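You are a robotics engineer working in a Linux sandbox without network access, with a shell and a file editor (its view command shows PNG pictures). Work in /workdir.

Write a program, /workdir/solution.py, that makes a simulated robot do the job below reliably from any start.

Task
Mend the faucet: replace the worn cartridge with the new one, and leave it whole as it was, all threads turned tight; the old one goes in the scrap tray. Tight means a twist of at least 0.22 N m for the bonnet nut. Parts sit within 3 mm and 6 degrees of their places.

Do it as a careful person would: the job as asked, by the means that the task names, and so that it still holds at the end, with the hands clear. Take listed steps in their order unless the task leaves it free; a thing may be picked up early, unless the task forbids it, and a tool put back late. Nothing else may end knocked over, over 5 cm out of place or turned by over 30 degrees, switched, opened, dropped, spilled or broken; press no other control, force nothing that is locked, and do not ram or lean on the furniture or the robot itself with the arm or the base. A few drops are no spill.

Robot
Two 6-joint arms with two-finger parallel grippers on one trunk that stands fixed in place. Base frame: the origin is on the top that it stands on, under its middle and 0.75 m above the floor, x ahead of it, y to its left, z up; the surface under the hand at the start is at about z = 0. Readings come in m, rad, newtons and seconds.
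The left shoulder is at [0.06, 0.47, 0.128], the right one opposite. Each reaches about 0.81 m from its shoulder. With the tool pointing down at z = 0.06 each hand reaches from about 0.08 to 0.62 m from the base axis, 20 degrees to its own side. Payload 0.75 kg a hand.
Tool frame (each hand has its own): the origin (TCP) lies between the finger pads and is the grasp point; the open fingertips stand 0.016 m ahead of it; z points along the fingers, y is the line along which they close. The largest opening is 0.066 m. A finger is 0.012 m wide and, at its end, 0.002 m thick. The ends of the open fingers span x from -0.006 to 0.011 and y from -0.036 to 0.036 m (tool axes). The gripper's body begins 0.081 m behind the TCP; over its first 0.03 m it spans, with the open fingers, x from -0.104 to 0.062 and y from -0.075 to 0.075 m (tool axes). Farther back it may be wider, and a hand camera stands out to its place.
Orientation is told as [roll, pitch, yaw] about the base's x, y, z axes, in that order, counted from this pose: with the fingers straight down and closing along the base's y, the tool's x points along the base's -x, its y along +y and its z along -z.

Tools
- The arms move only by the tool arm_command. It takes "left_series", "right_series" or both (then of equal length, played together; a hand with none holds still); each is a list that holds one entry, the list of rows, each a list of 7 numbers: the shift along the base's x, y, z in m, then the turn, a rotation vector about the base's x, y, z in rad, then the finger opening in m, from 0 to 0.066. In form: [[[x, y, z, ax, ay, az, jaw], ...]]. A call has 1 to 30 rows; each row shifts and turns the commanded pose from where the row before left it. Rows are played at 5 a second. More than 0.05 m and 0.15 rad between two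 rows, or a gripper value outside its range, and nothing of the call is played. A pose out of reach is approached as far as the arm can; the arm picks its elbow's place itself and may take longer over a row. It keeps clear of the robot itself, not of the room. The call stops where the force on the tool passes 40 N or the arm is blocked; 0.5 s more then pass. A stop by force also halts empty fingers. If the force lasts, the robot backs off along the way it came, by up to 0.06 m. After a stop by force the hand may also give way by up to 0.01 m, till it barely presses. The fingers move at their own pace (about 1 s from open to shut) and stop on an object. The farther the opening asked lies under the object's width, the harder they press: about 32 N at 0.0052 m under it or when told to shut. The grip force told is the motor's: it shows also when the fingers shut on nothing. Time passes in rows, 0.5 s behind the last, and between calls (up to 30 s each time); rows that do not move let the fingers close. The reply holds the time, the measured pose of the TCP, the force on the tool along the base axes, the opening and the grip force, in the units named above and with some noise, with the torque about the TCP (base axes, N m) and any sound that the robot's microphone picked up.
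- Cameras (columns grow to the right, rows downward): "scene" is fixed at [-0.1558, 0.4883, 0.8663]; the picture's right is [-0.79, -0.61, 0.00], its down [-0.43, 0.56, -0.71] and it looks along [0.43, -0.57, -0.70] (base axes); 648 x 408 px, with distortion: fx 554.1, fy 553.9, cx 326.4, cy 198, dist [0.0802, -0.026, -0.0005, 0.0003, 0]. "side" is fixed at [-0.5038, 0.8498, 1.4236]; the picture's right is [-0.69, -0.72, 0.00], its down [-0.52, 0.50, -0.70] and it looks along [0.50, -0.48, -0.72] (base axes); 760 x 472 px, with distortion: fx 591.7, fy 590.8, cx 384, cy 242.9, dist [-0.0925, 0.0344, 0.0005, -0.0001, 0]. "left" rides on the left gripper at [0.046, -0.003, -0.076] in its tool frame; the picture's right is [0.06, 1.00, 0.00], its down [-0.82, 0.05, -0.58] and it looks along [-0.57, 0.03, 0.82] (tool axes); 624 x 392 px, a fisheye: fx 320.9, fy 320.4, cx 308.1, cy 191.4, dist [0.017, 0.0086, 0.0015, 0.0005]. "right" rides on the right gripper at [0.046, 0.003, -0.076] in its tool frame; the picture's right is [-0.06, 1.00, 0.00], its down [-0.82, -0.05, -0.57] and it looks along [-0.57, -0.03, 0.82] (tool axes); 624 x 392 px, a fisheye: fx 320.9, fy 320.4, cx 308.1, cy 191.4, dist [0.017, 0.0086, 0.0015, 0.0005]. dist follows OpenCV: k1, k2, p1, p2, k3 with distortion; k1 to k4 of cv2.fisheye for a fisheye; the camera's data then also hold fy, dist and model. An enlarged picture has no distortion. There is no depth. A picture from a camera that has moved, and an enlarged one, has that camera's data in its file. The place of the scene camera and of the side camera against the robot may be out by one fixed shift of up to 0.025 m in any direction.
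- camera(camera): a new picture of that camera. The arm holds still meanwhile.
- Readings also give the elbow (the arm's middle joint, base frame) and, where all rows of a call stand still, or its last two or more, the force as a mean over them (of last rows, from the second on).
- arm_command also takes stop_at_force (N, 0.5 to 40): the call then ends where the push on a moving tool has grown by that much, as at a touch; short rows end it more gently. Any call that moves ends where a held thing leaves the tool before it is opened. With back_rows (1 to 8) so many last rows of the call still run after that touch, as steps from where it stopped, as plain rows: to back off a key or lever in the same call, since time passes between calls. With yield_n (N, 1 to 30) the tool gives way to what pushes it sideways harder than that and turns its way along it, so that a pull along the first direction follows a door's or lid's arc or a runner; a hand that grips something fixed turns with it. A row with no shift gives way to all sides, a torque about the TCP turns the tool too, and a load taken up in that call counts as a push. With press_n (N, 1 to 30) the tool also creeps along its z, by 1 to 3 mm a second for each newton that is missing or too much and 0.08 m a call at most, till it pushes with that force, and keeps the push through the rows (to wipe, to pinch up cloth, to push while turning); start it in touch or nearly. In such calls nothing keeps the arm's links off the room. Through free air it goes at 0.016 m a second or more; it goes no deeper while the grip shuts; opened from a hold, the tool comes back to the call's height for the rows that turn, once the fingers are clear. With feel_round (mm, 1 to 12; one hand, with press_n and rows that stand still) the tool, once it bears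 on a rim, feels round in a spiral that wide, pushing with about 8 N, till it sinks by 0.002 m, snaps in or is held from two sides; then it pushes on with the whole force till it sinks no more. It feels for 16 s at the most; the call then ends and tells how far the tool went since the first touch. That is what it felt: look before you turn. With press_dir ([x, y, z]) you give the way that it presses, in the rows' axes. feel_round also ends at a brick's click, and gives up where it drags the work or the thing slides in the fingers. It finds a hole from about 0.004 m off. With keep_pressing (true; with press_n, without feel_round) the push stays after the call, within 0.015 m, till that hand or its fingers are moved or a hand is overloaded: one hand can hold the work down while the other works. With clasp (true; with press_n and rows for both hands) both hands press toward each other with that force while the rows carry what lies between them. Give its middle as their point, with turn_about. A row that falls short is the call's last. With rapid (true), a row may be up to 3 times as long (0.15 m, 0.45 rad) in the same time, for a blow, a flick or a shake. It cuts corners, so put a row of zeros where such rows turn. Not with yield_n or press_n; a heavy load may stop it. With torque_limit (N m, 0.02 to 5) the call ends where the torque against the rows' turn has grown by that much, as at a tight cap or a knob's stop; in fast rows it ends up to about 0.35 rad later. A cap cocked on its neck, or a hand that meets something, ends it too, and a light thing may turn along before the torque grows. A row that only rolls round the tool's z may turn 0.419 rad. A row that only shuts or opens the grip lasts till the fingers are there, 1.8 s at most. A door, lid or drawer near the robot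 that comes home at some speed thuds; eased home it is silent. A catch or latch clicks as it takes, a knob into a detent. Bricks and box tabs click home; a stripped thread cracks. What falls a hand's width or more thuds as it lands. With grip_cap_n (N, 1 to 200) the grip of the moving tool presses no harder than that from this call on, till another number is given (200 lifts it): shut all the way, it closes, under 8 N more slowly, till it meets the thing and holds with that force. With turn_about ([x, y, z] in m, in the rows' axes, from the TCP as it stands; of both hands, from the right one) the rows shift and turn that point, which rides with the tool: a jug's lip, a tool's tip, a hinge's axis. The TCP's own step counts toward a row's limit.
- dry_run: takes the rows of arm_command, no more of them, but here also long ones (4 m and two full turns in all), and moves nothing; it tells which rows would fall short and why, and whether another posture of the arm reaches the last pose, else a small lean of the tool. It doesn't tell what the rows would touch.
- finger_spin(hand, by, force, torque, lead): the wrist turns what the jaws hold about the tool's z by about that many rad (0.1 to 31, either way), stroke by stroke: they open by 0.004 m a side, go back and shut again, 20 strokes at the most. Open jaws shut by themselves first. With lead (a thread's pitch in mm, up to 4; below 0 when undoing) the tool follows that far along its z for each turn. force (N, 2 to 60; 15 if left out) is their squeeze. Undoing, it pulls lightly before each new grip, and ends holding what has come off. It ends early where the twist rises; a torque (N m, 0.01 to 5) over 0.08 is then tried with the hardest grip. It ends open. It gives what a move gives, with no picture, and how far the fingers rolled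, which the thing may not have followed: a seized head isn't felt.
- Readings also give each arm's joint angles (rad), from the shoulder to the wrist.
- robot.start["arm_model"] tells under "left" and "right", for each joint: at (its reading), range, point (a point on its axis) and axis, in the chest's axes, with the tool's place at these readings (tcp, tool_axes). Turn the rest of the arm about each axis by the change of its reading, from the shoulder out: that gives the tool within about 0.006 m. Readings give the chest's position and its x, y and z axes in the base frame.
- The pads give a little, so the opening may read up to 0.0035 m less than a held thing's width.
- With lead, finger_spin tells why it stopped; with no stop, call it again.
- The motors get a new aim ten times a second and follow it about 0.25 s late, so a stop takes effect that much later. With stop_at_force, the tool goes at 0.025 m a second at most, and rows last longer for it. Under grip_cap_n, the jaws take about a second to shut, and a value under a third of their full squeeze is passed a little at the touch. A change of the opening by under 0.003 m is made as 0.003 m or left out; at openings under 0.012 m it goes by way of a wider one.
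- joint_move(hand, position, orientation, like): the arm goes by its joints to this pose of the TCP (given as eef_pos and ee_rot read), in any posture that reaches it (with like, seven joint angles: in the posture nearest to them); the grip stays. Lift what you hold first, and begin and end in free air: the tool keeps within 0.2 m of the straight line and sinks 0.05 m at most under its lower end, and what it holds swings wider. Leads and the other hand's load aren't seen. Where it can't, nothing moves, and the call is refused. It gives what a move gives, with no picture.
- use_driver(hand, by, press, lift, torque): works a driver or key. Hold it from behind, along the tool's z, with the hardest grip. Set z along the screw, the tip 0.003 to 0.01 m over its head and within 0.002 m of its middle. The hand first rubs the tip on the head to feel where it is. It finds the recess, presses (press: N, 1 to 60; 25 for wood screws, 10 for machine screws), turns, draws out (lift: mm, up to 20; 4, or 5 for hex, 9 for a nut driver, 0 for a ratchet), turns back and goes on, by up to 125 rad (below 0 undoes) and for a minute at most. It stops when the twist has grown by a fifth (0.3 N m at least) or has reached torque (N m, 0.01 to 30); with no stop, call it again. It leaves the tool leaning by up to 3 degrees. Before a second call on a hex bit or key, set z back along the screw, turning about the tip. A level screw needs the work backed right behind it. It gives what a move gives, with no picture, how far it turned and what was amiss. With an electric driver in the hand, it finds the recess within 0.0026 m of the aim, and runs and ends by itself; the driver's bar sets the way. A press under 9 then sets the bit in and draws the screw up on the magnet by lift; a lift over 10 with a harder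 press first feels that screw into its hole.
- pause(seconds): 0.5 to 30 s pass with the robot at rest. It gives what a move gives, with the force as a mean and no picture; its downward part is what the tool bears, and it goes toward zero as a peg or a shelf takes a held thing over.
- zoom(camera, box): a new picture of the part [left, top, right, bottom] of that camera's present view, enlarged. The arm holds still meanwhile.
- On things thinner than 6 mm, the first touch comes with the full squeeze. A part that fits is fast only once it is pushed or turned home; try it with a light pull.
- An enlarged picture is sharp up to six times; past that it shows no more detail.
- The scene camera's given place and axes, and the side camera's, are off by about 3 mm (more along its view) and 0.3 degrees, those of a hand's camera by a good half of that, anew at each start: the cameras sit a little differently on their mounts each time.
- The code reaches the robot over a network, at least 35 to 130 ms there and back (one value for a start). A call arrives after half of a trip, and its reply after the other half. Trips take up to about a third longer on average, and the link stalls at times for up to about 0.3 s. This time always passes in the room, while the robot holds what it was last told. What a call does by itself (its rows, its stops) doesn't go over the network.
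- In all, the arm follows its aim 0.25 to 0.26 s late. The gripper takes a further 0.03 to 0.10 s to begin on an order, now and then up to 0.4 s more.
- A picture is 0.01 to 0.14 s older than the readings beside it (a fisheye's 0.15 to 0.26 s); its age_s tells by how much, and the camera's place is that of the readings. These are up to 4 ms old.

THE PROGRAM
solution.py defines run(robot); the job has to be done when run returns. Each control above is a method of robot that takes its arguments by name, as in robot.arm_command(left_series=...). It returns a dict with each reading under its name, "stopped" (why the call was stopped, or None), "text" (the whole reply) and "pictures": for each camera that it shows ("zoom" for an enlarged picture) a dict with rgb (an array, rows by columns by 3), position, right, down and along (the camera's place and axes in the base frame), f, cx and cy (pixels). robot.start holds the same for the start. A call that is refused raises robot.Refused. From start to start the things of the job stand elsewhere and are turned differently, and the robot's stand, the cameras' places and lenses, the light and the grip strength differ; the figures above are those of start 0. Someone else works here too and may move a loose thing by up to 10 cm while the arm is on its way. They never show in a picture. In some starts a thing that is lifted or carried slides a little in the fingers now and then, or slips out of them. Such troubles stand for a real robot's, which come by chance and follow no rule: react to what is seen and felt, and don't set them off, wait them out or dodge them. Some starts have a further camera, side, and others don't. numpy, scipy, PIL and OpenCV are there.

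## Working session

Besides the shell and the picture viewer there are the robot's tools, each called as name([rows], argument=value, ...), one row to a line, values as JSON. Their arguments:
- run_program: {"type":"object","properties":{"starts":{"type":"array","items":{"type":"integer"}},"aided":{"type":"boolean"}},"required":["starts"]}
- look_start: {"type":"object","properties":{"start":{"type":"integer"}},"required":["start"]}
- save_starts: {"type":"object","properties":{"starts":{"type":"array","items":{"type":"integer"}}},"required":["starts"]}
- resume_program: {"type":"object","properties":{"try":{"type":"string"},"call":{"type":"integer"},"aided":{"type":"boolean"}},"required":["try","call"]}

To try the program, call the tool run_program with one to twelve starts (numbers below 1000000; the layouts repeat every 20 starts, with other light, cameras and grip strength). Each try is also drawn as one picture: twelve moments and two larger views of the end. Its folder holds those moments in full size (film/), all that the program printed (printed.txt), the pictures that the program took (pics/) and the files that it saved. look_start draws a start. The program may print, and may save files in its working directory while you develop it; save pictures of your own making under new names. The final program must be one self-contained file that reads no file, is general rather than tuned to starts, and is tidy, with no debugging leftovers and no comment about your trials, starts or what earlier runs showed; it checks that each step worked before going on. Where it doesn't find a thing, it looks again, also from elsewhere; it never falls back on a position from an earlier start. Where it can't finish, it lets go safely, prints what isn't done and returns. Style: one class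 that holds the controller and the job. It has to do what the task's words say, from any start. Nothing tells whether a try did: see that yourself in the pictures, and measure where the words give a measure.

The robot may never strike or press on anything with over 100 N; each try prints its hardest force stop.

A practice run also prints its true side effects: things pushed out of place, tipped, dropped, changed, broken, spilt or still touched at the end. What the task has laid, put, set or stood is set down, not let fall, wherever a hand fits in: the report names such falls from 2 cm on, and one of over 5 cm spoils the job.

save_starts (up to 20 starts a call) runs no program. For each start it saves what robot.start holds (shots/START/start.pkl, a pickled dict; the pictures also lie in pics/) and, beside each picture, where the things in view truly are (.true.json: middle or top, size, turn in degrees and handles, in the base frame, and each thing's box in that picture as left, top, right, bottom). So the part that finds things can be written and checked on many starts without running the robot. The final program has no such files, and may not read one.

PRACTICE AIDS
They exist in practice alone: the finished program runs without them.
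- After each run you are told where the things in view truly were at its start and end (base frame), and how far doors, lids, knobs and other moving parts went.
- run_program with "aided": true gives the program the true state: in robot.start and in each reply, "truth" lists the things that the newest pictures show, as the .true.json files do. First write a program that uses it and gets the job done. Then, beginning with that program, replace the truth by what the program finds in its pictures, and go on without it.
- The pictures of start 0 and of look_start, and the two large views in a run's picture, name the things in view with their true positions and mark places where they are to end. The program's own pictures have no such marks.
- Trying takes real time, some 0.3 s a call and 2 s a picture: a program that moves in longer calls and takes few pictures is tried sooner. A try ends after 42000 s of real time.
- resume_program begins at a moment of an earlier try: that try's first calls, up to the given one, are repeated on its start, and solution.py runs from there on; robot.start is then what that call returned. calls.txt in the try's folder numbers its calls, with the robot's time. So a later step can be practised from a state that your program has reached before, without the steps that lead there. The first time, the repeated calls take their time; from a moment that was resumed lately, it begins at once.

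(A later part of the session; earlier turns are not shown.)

run_program(starts=[2,5,11,18], aided=true)

```text
start 2: the program ran to its end; ended at 2274 s after 1530 calls; force stops 0; side effects: bonnet nut was dropped, not set down; worn cartridge was dropped, not set down; new cartridge was dropped, not set down; picture: runs/041_start2/film.png
truly, at the start (base frame, m): spare faucet middle [0.191, 0.019, 0.05], turned -88.0 degrees; new cartridge middle [0.202, 0.295, 0.042], turned -137.0 degrees; trim dome middle [0.221, 0.02, 0.105], turned -88.0 degrees; mixer lever middle [0.194, 0.019, 0.144], turned -88.0 degrees; scrap tray top [0.272, -0.211, 0.004], turned -75.0 degrees; faucet leaflet middle [0.47, 0.121, 0.133], turned -87.0 degrees; scrap tray middle [0.272, -0.211, 0.013], turned -75.0 degrees; parts tray middle [0.203, 0.28, 0.005], turned -95.0 degrees
truly, at the end (base frame, m): spare faucet middle [0.192, 0.019, 0.05], turned -88.0 degrees; new cartridge middle [0.186, 0.135, 0.017], turned 83.0 degrees; trim dome middle [-0.001, 0.266, 0.017], turned -28.0 degrees; bonnet nut middle [-0.082, 0.129, 0.012], turned 101.0 degrees; mixer lever middle [0.032, 0.151, 0.018], turned -91.0 degrees; worn cartridge middle [0.276, -0.211, 0.042], turned -20.0 degrees; scrap tray top [0.272, -0.211, 0.004], turned -75.0 degrees; orange t-shirt middle [0.336, 0.553, 0.036], its own corners (two of the hem, then the upper outer ends) [[0.34, 0.474, 0.005], [0.332, 0.546, 0.005], [0.434, 0.602, 0.005], [0.259, 0.498, 0.005]], the middle of its top edge [0.359, 0.637, 0.009], 21% lying open; washing tub middle [0.345, 0.55, 0.035], turned -90.0 degrees; parts tray middle [0.205, 0.262, 0.005], turned -97.0 degrees; scrap tray middle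 [0.272, -0.211, 0.013], turned -75.0 degrees
Trouble: the dome dropped.
Trouble: the nut dropped.
Trouble: the worn cartridge dropped.
Trouble: the new cartridge dropped.
Trouble: the new cartridge could not be gripped.
Trouble: the new cartridge could not be gripped.
Trouble: the new cartridge could not be gripped.
Trouble: the new cartridge could not be gripped.
Trouble: the new cartridge could not be gripped.
Trouble: the new cartridge could not be gripped.
Not done: fit the new cartridge, fit the nut, fit the dome, fit the lever

start 5: the program ran to its end; ended at 1489 s after 972 calls; force stops 0; side effects: worn cartridge was dropped, not set down; bonnet nut was dropped, not set down; faucet lever was dropped, not set down; picture: runs/041_start5/film.png
truly, at the start (base frame, m): spare faucet middle [0.273, -0.017, 0.05], turned -53.0 degrees; new cartridge middle [0.401, 0.205, 0.042], turned -4.0 degrees; trim dome middle [0.296, 0.001, 0.105], turned -53.0 degrees; mixer lever middle [0.275, -0.015, 0.144], turned -53.0 degrees; scrap tray top [0.365, -0.267, 0.004], turned -79.0 degrees; parts tray middle [0.341, 0.242, 0.005], turned -90.0 degrees; scrap tray middle [0.365, -0.267, 0.013], turned -79.0 degrees; faucet leaflet middle [0.573, -0.025, 0.133], turned -88.0 degrees; orange t-shirt middle [0.436, 0.503, 0.036], its own corners (two of the hem, then the upper outer ends) [[0.44, 0.424, 0.005], [0.432, 0.496, 0.005], [0.534, 0.552, 0.005], [0.359, 0.448, 0.005]], the middle of its top edge [0.459, 0.587, 0.009], 21% lying open
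truly, at the end (base frame, m): spare faucet middle [0.273, -0.017, 0.05], turned -53.0 degrees; new cartridge middle [0.295, 0.001, 0.104], turned 83.0 degrees; trim dome middle [0.38, -0.139, 0.017], turned -169.0 degrees; bonnet nut middle [0.246, -0.245, 0.012], turned -172.0 degrees; mixer lever middle [0.18, -0.16, 0.018], turned -88.0 degrees; worn cartridge middle [0.372, -0.268, 0.042], turned 16.0 degrees; scrap tray top [0.365, -0.267, 0.004], turned -79.0 degrees; faucet leaflet middle [0.573, -0.025, 0.133], turned -88.0 degrees; parts tray middle [0.341, 0.242, 0.005], turned -90.0 degrees; scrap tray middle [0.365, -0.267, 0.013], turned -79.0 degrees
Trouble: the lever slipped out of the fingers.
Trouble: the dome dropped.
Trouble: the nut dropped.
Trouble: the nut is not to be seen.
Trouble: the worn cartridge dropped.
Trouble: the new cartridge dropped.
967 <run_path>.End

start 11: the program ran to its end; ended at 2275 s after 1526 calls; force stops 0; side effects: bonnet nut was dropped, not set down; new cartridge was dropped, not set down; worn cartridge was dropped, not set down; picture: runs/041_start11/film.png
truly, at the start (base frame, m): spare faucet middle [0.258, -0.059, 0.05], turned -98.0 degrees; new cartridge middle [0.27, 0.187, 0.042], turned 10.0 degrees; trim dome middle [0.287, -0.063, 0.105], turned -98.0 degrees; mixer lever middle [0.261, -0.06, 0.144], turned -98.0 degrees; scrap tray top [0.3, -0.291, 0.004], turned -95.0 degrees; scrap tray middle [0.3, -0.291, 0.013], turned -95.0 degrees; parts tray middle [0.284, 0.195, 0.005], turned -98.0 degrees; faucet leaflet middle [0.532, -0.063, 0.133], turned -96.0 degrees
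truly, at the end (base frame, m): spare faucet middle [0.259, -0.064, 0.05], turned -100.0 degrees; new cartridge middle [0.23, 0.059, 0.017], turned 83.0 degrees; trim dome middle [0.108, -0.126, 0.017], turned -55.0 degrees; bonnet nut middle [0.022, -0.168, 0.012], turned 151.0 degrees; mixer lever middle [0.166, -0.214, 0.018], turned -90.0 degrees; worn cartridge middle [0.298, -0.29, 0.042], turned 130.0 degrees; scrap tray top [0.3, -0.291, 0.004], turned -95.0 degrees; orange t-shirt middle [0.386, 0.453, 0.036], its own corners (two of the hem, then the upper outer ends) [[0.39, 0.374, 0.005], [0.382, 0.446, 0.005], [0.484, 0.502, 0.005], [0.309, 0.398, 0.005]], the middle of its top edge [0.409, 0.537, 0.009], 21% lying open; washing tub middle [0.395, 0.45, 0.035], turned -90.0 degrees; scrap tray middle [0.3, -0.291, 0.013], turned -95.0 degrees; parts tray middle [0.281, 0.181, 0.005], turned -98.0 degrees
Trouble: the dome dropped.
Trouble: the nut dropped.
Trouble: the worn cartridge dropped.
Trouble: the new cartridge dropped.
Trouble: the new cartridge could not be gripped.
Trouble: the new cartridge could not be gripped.
Trouble: the new cartridge could not be gripped.
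Trouble: the new cartridge could not be gripped.
Trouble: the new cartridge slipped out of the fingers.
Trouble: the new cartridge could not be gripped.
Not done: fit the new cartridge, fit the nut, fit the dome, fit the lever

start 18: the program ran to its end; ended at 1268 s after 853 calls; force stops 0; side effects: none; picture: runs/041_start18/film.png
truly, at the start (base frame, m): spare faucet middle [0.321, -0.057, 0.05], turned -62.0 degrees; new cartridge middle [0.354, 0.179, 0.042], turned 160.0 degrees; trim dome middle [0.347, -0.044, 0.105], turned -62.0 degrees; mixer lever middle [0.323, -0.056, 0.144], turned -62.0 degrees; scrap tray top [0.369, -0.3, 0.004], turned -74.0 degrees; parts tray middle [0.347, 0.193, 0.005], turned -87.0 degrees; scrap tray middle [0.369, -0.3, 0.013], turned -74.0 degrees; faucet leaflet middle [0.582, -0.152, 0.133], turned -83.0 degrees
truly, at the end (base frame, m): spare faucet middle [0.321, -0.058, 0.05], turned -62.0 degrees; new cartridge middle [0.347, -0.045, 0.105], turned -104.0 degrees; trim dome middle [0.165, -0.063, 0.017], turned -66.0 degrees; bonnet nut middle [0.165, 0.031, 0.012], turned 97.0 degrees; mixer lever middle [0.206, -0.186, 0.018], turned -89.0 degrees; worn cartridge middle [0.368, -0.302, 0.042], turned 49.0 degrees; scrap tray top [0.369, -0.3, 0.004], turned -74.0 degrees; parts tray middle [0.347, 0.193, 0.005], turned -87.0 degrees; faucet leaflet middle [0.582, -0.152, 0.133], turned -83.0 degrees; scrap tray middle [0.369, -0.3, 0.013], turned -74.0 degrees
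Trouble: the dome dropped.
Trouble: the nut dropped.
Trouble: the worn cartridge dropped.
Trouble: the new cartridge dropped.
850 <run_path>.End
```

```bash
cd /workdir; for r in runs/041*; do echo == $r; grep -E '# (grip|seize|TROUBLE|along|set)|Error' $r/out.txt | cut -c1-120; done
```

```text
== runs/041_start11
    # set [ 192.8 -211.5   -1.1]
    # TROUBLE the dome dropped 
    # grip right (0, 21) 0.1 0.1 2
    # along [-1.2  0.1  0.3] [ 0.7 -0.8 -0. ] 0.42 0.37 [ 0.0679 -0.3079  0.0014]
    # seize 0.0547
    # set [ 107.3 -123.6    0.6]
    # TROUBLE the nut dropped 
    # grip right (6, 0) 6.0 0.0 1
    # along [-1.2  0.6  1.7] [-0.7 -0.3  0. ] 0.45 0.34 [ 0.0592 -0.2451  0.023 ]
    # seize 0.0479
    # along [ 2.5  2.1 -2.2] [ 0.  -0.5 -0.1] 0.19 0.17 [ 0.2822 -0.0065  0.2924]
    # seize 0.0476
    # along [-0.4 -0.4  0.7] [-0.5 -2.   0. ] 0.48 0.29 [0.2798 0.0065 0.2756]
    # seize 0.0479
    # set [  21.6 -163.5    2. ]
    # TROUBLE the worn cartridge dropped 
    # grip right (3, 16) 7.6 0.6 4
    # along [ 0.2  0.9 -0.8] [-0.   2.  -0.6] 0.35 0.25 [ 0.3519 -0.1595  0.0146]
    # seize 0.0333
    # along [ 2.2 -2.   1.9] [ 1. -0. -0.] 0.42 0.24 [0.2765 0.0165 0.3091]
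    # seize 0.0333
    # along [-1.4 -1.4  2.8] [-0.2 -0.3  0. ] 0.41 0.32 [0.2825 0.0278 0.2831]
    # seize 0.0333
    # set [ 298.9 -288.     2.9]
    # TROUBLE the new cartridge dropped 
    # grip left (3, 18) 7.3 0.3 14
    # along [-0.2  0.5 -0.7] [0.  2.2 0. ] 0.41 0.24 [0.2703 0.0748 0.0164]
    # seize 0.0374
    # grip left (9, 5) 7.2 0.2 13
    # along [ 1.7 -0.4  1.5] [-0.   0.  -0.7] 0.27 0.12 [0.2689 0.0746 0.016 ]
    # seize 0.0377
    # grip left (3, 19) 13.5 0.5 15
    # along [0.2 2.5 0.4] [-0.   0.4 -0.6] 0.39 0.28 [0.2701 0.0721 0.0164]
    # seize 0.0377
    # TROUBLE the new cartridge could not be gripped 
    # grip left (9, 7) 15.3 2.3 15
    # along [1.2 0.5 0. ] [-0.  -1.   0.1] 0.3 0.13 [0.2689 0.0715 0.0156]
    # seize 0.0371
    # grip left (3, 21) 21.3 2.3 12
    # along [-0.4  5.6 -0.6] [-0.  3. -0.] 0.42 0.21 [0.2687 0.0656 0.0154]
    # seize 0.0374
    # grip left (9, 9) 21.3 2.3 15
    # along [ 1.8 -6.9  3.6] [-0.   1.9 -2.2] 0.29 0.12 [0.2683 0.063  0.0153]
    # seize 0.0374
    # TROUBLE the new cartridge could not be gripped 
    # grip left (9, 7) 38.0 13.0 15
    # along [ 1.3  0.9 -0.8] [-0.  -0.8 -0.1] 0.31 0.12 [0.267  0.0561 0.0158]
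    # seize 0.0
    # grip left (3, 22) 42.2 17.2 30
    # along [ 0.6  1.9 -3.8] [-0.   3.6  1. ] 0.4 0.23 [0.2683 0.0556 0.0171]
    # seize 0.0
    # grip left (3, 19) 41.0 10.0 29
    # along [0.2 0.1 0.1] [-0.   0.8 -0. ] 0.41 0.23 [0.2683 0.0554 0.0169]
    # seize 0.0
    # TROUBLE the new cartridge could not be gripped 
    # grip left (9, 7) 43.6 12.6 15
    # along [ 1.3  0.6 -0.8] [-0.  -1.  -0.2] 0.31 0.15 [0.2671 0.0559 0.016 ]
    # seize 0.0
    # grip left (3, 21) 51.5 14.5 29
    # along [ 0.6  1.3 -2.5] [0.  3.1 0.9] 0.41 0.25 [0.2683 0.0553 0.0164]
    # seize 0.0
    # grip left (9, 7) 48.0 11.0 29
    # along [ 1.   0.6 -0.6] [ 0.  -0.2 -0.1] 0.3 0.14 [0.2673 0.0564 0.0166]
    # seize 0.0
    # TROUBLE the new cartridge could not be gripped 
    # grip left (3, 21) 52.1 9.1 27
    # along [-0.3  0.2 -0.9] [-0.   0.9 -0.2] 0.41 0.22 [0.2684 0.0552 0.0169]
    # seize 0.0
    # grip left (9, 7) 53.7 10.7 15
    # along [ 2.4 -0.8 -7.7] [-0.  -1.6  1.7] 0.29 0.12 [0.2663 0.0569 0.025 ]
    # seize 0.0316
    # TROUBLE the new cartridge slipped out of the fingers 
    # grip left (9, 8) 17.7 10.7 28
    # along [ 1.6  0.8 -2.9] [-0.  -1.  -0.3] 0.3 0.14 [0.2668 0.0551 0.018 ]
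    # seize 0.0
    # grip left (3, 19) 20.6 13.6 15
    # along [-0.4  1.2 -0.3] [-0.   1.1  0.4] 0.41 0.28 [0.2673 0.0527 0.0159]
    # seize 0.0
    # grip left (9, 8) 26.8 13.8 30
    # along [ 1.   0.7 -3.1] [ 0.  -0.4 -0.5] 0.29 0.14 [0.2668 0.0553 0.0183]
    # seize 0.0
    # TROUBLE the new cartridge could not be gripped 
== runs/041_start18
    # set [ 236.2 -183.7   -1.1]
    # TROUBLE the dome dropped 
    # grip right (6, 0) 6.0 0.0 1
    # along [-2.1  0.2  0.8] [ 0.2 -0.7  0. ] 0.5 0.33 [ 0.0573 -0.2824  0.0307]
    # seize 0.0547
    # along [ 2.9  1.7 -1.8] [-0.  -1.6  1.9] 0.16 0.15 [ 0.2815 -0.0108  0.3025]
    # seize 0.0543
    # along [-1.1 -0.5 -1.9] [ 0.7 -0.3 -0. ] 0.47 0.38 [0.2804 0.0074 0.2808]
    # seize 0.0543
    # set [168.1 -59.2  -1.3]
    # TROUBLE the nut dropped 
    # grip left (3, 19) 3.0 0.0 1
    # along [ 0.2  0.8 -1.4] [-0.  -0.3 -0.2] 0.37 0.26 [0.2356 0.1628 0.0229]
    # seize 0.0483
    # along [0.4 0.8 0.5] [-0.1 -0.6 -0. ] 0.44 0.27 [0.2808 0.0064 0.2772]
    # seize 0.0483
    # set [168.  33.  -1.]
    # TROUBLE the worn cartridge dropped 
    # grip right (0, 3) 0.0 0.0 0
    # along [-0.1  0.8  1.7] [-0.1  0.  -0. ] 0.41 0.0 [ 0.3059 -0.1472  0.0265]
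    # seize 0.0334
    # set [ 371.1 -301.     3. ]
    # TROUBLE the new cartridge dropped 
    # grip left (3, 18) 7.0 0.0 0
    # along [-0.5  0.3  1.6] [-0.   0.4 -0.2] 0.41 0.24 [0.221  0.1093 0.0147]
    # seize 0.0334
    # along [-2.   1.7  2.5] [-0.4 -1.   0. ] 0.44 0.2 [ 0.2824 -0.0154  0.3026]
    # seize 0.0334
    # along [ 1.2  0.  -1. ] [ 0.5 -0.7 -0. ] 0.41 0.32 [ 0.282  -0.0257  0.2844]
    # seize 0.0334
    # set [352.  151.7   2.8]
== runs/041_start2
    # set [ 59.7 151.3  -1.6]
    # TROUBLE the dome dropped 
    # grip right (9, 5) 5.2 2.2 41
    # along [-3.8 -1.1  6. ] [-0.  -1.9  0.5] 0.27 0.22 [0.0563 0.2057 0.0337]
    # seize 0.0543
    # along [ 0.2 -0.9  0.5] [ 0.7 -1.4 -0. ] 0.41 0.34 [ 0.2809 -0.0094  0.2784]
    # seize 0.0538
    # set [  0.1 264.4  -1.8]
    # TROUBLE the nut dropped 
    # grip left (6, 0) 6.0 0.0 1
    # along [-0.6 -0.2  1.3] [-0.4 -0.2  0. ] 0.46 0.33 [0.2093 0.2474 0.0245]
    # seize 0.0479
    # along [-0.3 -0.8 -3.7] [ 0.  -0.6  2.6] 0.12 0.07 [0.2793 0.0042 0.2969]
    # seize 0.0479
    # along [-1.6 -5.   0.6] [1.9 0.3 0. ] 0.48 0.29 [ 0.2824 -0.0111  0.2825]
    # seize 0.0476
    # set [-80.  127.9  -1.5]
    # TROUBLE the worn cartridge dropped 
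    # grip left (4, 20) 4.7 1.7 30
    # along [-2.8  0.9  0.4] [-0.1 -0.1 -0.2] 0.44 0.15 [ 0.1575 -0.1313  0.0149]
    # seize 0.0333
    # along [ 0.1 -1.   6. ] [ 0.2 -0.1  0. ] 0.43 0.43 [0.2828 0.027  0.27  ]
    # seize 0.0333
    # set [ 277.3 -211.     5.8]
    # TROUBLE the new cartridge dropped 
    # grip left (3, 20) 9.7 2.7 16
    # along [-0.4  1.1  0.3] [-0.   1.3 -0.2] 0.42 0.23 [0.2257 0.1452 0.0153]
    # seize 0.0386
    # grip left (10, 8) 10.1 4.1 35
    # along [ -9.2 -12.6  -6.9] [-0.1  0.  -0.1] 0.11 0.16 [0.2284 0.1356 0.0298]
    # grip left (10, 8) 16.4 4.4 35
    # along [ -9.5 -12.8  -6.9] [0.1 0.1 0.2] 0.1 0.17 [0.2285 0.1353 0.0297]
    # TROUBLE the new cartridge could not be gripped 
    # grip left (3, 19) 31.5 18.5 15
    # along [-1.3  0.3  0.2] [-0.   0.3 -1.1] 0.43 0.24 [0.2236 0.1288 0.0152]
    # seize 0.0
    # grip left (9, 8) 31.5 12.5 30
    # along [ 1.2  0.5 -1.4] [ 0.   1.2 -0.3] 0.3 0.14 [0.2232 0.1304 0.0176]
    # seize 0.0
    # grip left (3, 18) 35.7 16.7 14
    # along [-0.3  0.   1.2] [-0.   0.3  0. ] 0.43 0.23 [0.2239 0.129  0.0155]
    # seize 0.0
    # TROUBLE the new cartridge could not be gripped 
    # grip left (9, 10) 41.4 16.4 30
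    # along [ 1.3 -0.4 -2.4] [-0.   1.  -0.6] 0.3 0.11 [0.2229 0.13   0.0167]
    # seize 0.0
    # grip left (2, 19) 43.8 19.8 39
    # along [ 1.4  1.  -4.1] [-0.1 -1.   0.2] 0.31 0.12 [0.2225 0.1301 0.0185]
    # seize 0.0
    # grip left (9, 8) 40.0 9.0 28
    # along [ 1.2  0.7 -0.4] [-0.   0.6 -0.5] 0.27 0.1 [0.2229 0.1296 0.0165]
    # seize 0.0
    # TROUBLE the new cartridge could not be gripped 
    # grip left (3, 20) 48.4 17.4 16
    # along [-0.2  1.8 -0.6] [-0.   3.   1.5] 0.43 0.24 [0.2236 0.1287 0.0154]
    # seize 0.0
    # grip left (9, 9) 49.7 12.7 31
    # along [ 1.1  0.4 -1. ] [ 0.   1.1 -0.1] 0.3 0.14 [0.2232 0.1301 0.0178]
    # seize 0.0
    # grip left (3, 20) 51.1 14.1 16
    # along [-0.1 -0.   1.1] [0.  0.2 0. ] 0.43 0.23 [0.224  0.1289 0.0158]
    # seize 0.0
    # TROUBLE the new cartridge could not be gripped 
    # grip left (9, 9) 57.5 14.5 31
    # along [ 1.9 -0.  -0.8] [-0.  -0.4 -0.2] 0.26 0.1 [0.2227 0.13   0.0168]
    # seize 0.0
    # grip left (3, 21) 59.4 16.4 17
    # along [-0.   0.3 -1.2] [-0.   3.   0.1] 0.42 0.24 [0.2236 0.1289 0.0157]
    # seize 0.0
    # grip left (9, 7) 61.6 12.6 29
    # along [ 1.1  0.3 -2.8] [-0.   1.5 -0.3] 0.28 0.15 [0.223  0.131  0.0185]
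    # seize 0.0
    # TROUBLE the new cartridge could not be gripped 
    # grip left (3, 20) 65.0 16.0 16
    # along [-0.8  1.3  0.3] [-0.   1.1  0.3] 0.44 0.23 [0.2236 0.1287 0.0156]
    # seize 0.0
    # grip left (9, 9) 67.1 12.1 31
    # along [ 1.4  0.8 -0.5] [-0.   1.5 -0.1] 0.31 0.13 [0.223  0.1304 0.0174]
    # seize 0.0
    # grip left (3, 20) 69.9 14.9 16
    # along [-0.1  0.2  1.1] [-0.   0.1 -0.1] 0.42 0.23 [0.224  0.1288 0.0156]
    # seize 0.0
    # TROUBLE the new cartridge could not be gripped 
== runs/041_start5
    # TROUBLE the lever slipped out of the fingers 
    # grip right (0, 0) 10.2 10.2 36
    # along [-2.   0.3  2.3] [-0.9 -2.  -1.3] 0.57 0.0 [ 0.2937 -0.0574  0.036 ]
    # seize 0.0381
    # set [ 203.9 -160.6    1.6]
    # TROUBLE the dome dropped 
    # grip right (6, 1) 6.0 0.0 1
    # along [-0.7 -0.3 -0.6] [ 0.6 -0.9 -0. ] 0.48 0.32 [ 0.2003 -0.2361  0.0306]
    # seize 0.0541
    # along [-2.7  0.3  4.3] [-0.   0.6  2.3] 0.16 0.14 [ 0.2837 -0.0076  0.287 ]
    # seize 0.0542
    # along [-1.   0.4 -4.6] [-0.  -1.3  0. ] 0.47 0.39 [0.2823 0.0054 0.2824]
    # seize 0.0541
    # set [ 380.5 -138.8    1.3]
    # TROUBLE the nut dropped 
    # TROUBLE the nut is not to be seen 
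    # grip right (0, 14) 0.1 0.1 1
    # along [ 0.1 -0.1 -1. ] [-0.3 -1.2 -0. ] 0.5 0.28 [ 0.1576 -0.1229  0.0006]
    # seize 0.0483
    # set [ 245.6 -247.5   -1.1]
    # TROUBLE the worn cartridge dropped 
    # grip left (4, 18) 4.9 1.9 32
    # along [1.  0.4 1.2] [-0.1 -0.7 -0.2] 0.49 0.19 [ 0.0628 -0.123   0.016 ]
    # seize 0.0332
    # along [-0.6  1.  -1.1] [-0.3 -0.2  0. ] 0.39 0.31 [0.2824 0.0214 0.271 ]
    # seize 0.0332
    # set [ 371.2 -269.5    1.9]
    # TROUBLE the new cartridge dropped 
    # grip right (9, 6) 4.2 0.2 13
    # along [ 0.4 -0.5 -2.2] [-0.  -1.4 -0.3] 0.35 0.0 [0.2753 0.0291 0.0567]
    # seize 0.0332
    # along [-2.2 -3.4 -3.5] [ 1.1 -1.  -0. ] 0.48 0.42 [ 0.2758 -0.0126  0.2703]
    # seize 0.0332
    # set [192.  131.3   0.3]
```

```bash
cd /workdir; ls runs/041_start5; grep -h DROP runs/041_start{2,5,11,18}/out.txt | tr '\n' ' '; echo; grep -n -B16 -A14 'lever slipped' runs/041_start5/out.txt | cut -c1-330
```

```text
calls.txt
film
film.png
log.pkl
out.txt
pics
printed.txt
solution.py
    # DROP dome 0.7     # DROP nut 0.81     # DROP worn cartridge 0.84     # DROP new cartridge 0.24     # DROP dome 0.96     # DROP nut 0.01     # DROP worn cartridge 0.55     # DROP new cartridge 0.24     # DROP dome 0.8     # DROP nut 0.98     # DROP worn cartridge 0.27     # DROP new cartridge 0.18     # DROP dome 0.84     # DROP nut 0.1     # DROP worn cartridge 0.07     # DROP new cartridge 0.25 
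59-54 r move<steer<descend p=[295.2  -1.5 161.7] z=[-0.4 -0.5] yaw=36.7 F=[9.3, 17.3, 3.5] Tz=-0.02 o=0.066 
60-55 r move<steer<descend p=[295.7  -2.1 155.4] z=[-0.2 -0.4] yaw=36.6 F=[8.8, 16.2, 3.6] Tz=0.04 o=0.066 
61-56 r move<steer<descend p=[296.4  -2.4 152.4] z=[-0.  -0.2] yaw=36.6 F=[8.7, 17.7, 3.4] Tz=0.02 o=0.066 
62-57 r move<steer<descend p=[296.4  -2.6 149.6] z=[0.1 0.1] yaw=36.5 F=[8.8, 16.4, 4.0] Tz=0.05 o=0.066 
63-58 r move<steer<descend p=[296.4  -2.6 148.4] z=[0.2 0.1] yaw=36.5 F=[7.0, 13.5, 2.6] Tz=0.04 o=0.066 
64-59 r move<steer<descend p=[296.9  -1.8 146.7] z=[0.3 0.3] yaw=36.4 F=[6.9, 13.1, 2.4] Tz=0.01 o=0.066 
65-60 r move<steer<descend p=[296.2  -2.2 142.7] z=[-0.1  0.3] yaw=36.6 F=[7.6, 15.8, 3.0] Tz=-0.03 o=0.066 
66-    # miss [ 0.4 -0.1  2.3]
67-61 r grip<close_on<take p=[295.9  -3.2 142.6] z=[-0.2  0. ] yaw=36.6 F=[-4.1, -8.0, -7.0] Tz=-0.09 o=0.0393 
68-62 r pull_off<remove<attempt p=[295.6  -4.  148.3] z=[-0.3 -0.1] yaw=36.6 F=[-4.0, -5.4, -5.0] Tz=-0.02 o=0.0393 ['heard: pop']
69-63 r pull_off<remove<attempt p=[295.4  -3.9 151.7] z=[-0.2  0. ] yaw=36.5 F=[-3.4, -4.7, -5.9] Tz=-0.03 o=0.0393 
70-64 r pull_off<remove<attempt p=[295.3  -3.9 156.1] z=[-0.2  0. ] yaw=36.5 F=[-3.5, -5.4, -5.9] Tz=-0.05 o=0.0393 
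71-65 r move<steer<pull_off p=[296.2  -3.3 175.7] z=[0.2 0.8] yaw=36.2 F=[-7.2, -12.7, -6.1] Tz=-0.01 o=0.0393 
72-    # park lever 14
73-66 r move<travel<set_down p=[297.   -1.8 204.4] z=[0.2 1.1] yaw=36.2 F=[-7.4, -13.0, -6.7] Tz=-0.01 o=0.0393 
74-67 r move<travel<set_down p=[ 209.9 -153.   201.2] z=[ 0.5 -0.5] yaw=1.8 F=[0.7, 1.0, 1.5] Tz=-0.01 o=0.0 ['stopped in row 7 (right hand): the held thing left the tool; the commanded pose is now the measured one']
75:    # TROUBLE the lever slipped out of the fingers 
76-68 r grip<let_go<back_off p=[ 210.3 -153.2  201.1] z=[ 0.6 -0.5] yaw=1.8 F=[-0.1, 0.9, 0.2] Tz=0.0 o=0.066 
77-69 r move<steer<let_go p=[ 210.2 -154.1  208.4] z=[ 0.4 -1. ] yaw=1.7 F=[-1.5, -3.0, -4.5] Tz=-0.02 o=0.066 
78-70 r move<steer<let_go p=[ 210.8 -152.8  220.7] z=[ 0.6 -0.6] yaw=1.7 F=[-2.3, -4.7, -3.9] Tz=-0.02 o=0.066 
79-71 r move<steer<let_go p=[ 210.9 -153.2  229.8] z=[ 0.5 -0.8] yaw=1.7 F=[-1.8, -2.7, -4.4] Tz=-0.04 o=0.066 
80-72 r move<steer<let_go p=[ 210.1 -152.8  241.7] z=[ 0.5 -0.6] yaw=1.7 F=[-0.9, -2.7, -4.8] Tz=-0.04 o=0.066 
81-73 l move<travel<stand_aside p=[241.2 479.4 280.8] z=[ 0.1 -0.2] yaw=-0.5 F=[4.2, -0.6, 5.4] Tz=0.0 o=0.066 
82-74 r move<travel<stand_aside p=[ 240.1 -477.6  284.2] z=[-1.   1.5] yaw=0.3 F=[0.7, 0.7, -3.8] Tz=-0.04 o=0.066 
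83-75 l move<survey<attempt p=[148.  323.6 277.2] z=[-14.7   0.8] yaw=0.3 F=[-2.1, 3.9, -3.5] Tz=-0.06 o=0.066 
84-76 cam left |faucet [273, -17, 50] -53 0 |new [401, 205, 42] -4 0 |dome [296, 1, 105] -54 0 |lever [280, -41, 63] -168 32 |worn [296, 1, 104] -53 0
85-77 l move<survey<attempt p=[220.  239.3 242.7] z=[23.8 -4.7] yaw=-10.4 F=[0.5, -0.4, 3.3] Tz=0.07 o=0.066 
86-78 cam left |faucet [273, -17, 50] -53 0 |new [401, 205, 42] -4 0 |dome [296, 1, 105] -54 0 |lever [280, -41, 63] -168 32 |worn [296, 1, 104] -53 0
87-79 l move<survey<attempt p=[308.5 319.2 247. ] z=[-0.7 -0.3] yaw=-54.7 F=[-4.8, 2.9, -4.1] Tz=0.02 o=0.066 
88-80 cam left |faucet [273, -17, 50] -53 0 |new [401, 205, 42] -4 0 |dome [296, 1, 105] -54 0 |lever [280, -41, 63] -168 32
89-81 l move<survey<attempt p=[241.6 220.3 291.3] z=[-0.1 -0.4] yaw=-94.9 F=[-3.2, 5.3, -5.3] Tz=-0.04 o=0.066 
```

```bash
cd /workdir; wc -l sol.py; cat final.sh; cat mk.sh; ls runs | tail -20
```

```text
1410 sol.py
grep -vE '^\s*note\(' sol.py > solution.py
# usage: bash mk.sh [extra.py] [replay tuple]
cat sol.py ${1:-/dev/null} dev/hook.py > solution.py; echo "REPLAY=${2:-None}" >> solution.py
035_start100
035_start101
035_start103
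035_start105
035_start106
035_start107
036_start106
037_start106
038_start106
039_start101
039_start102
039_start104
039_start108
039_start109
039_start54
040_start102
041_start11
041_start18
041_start2
041_start5
```

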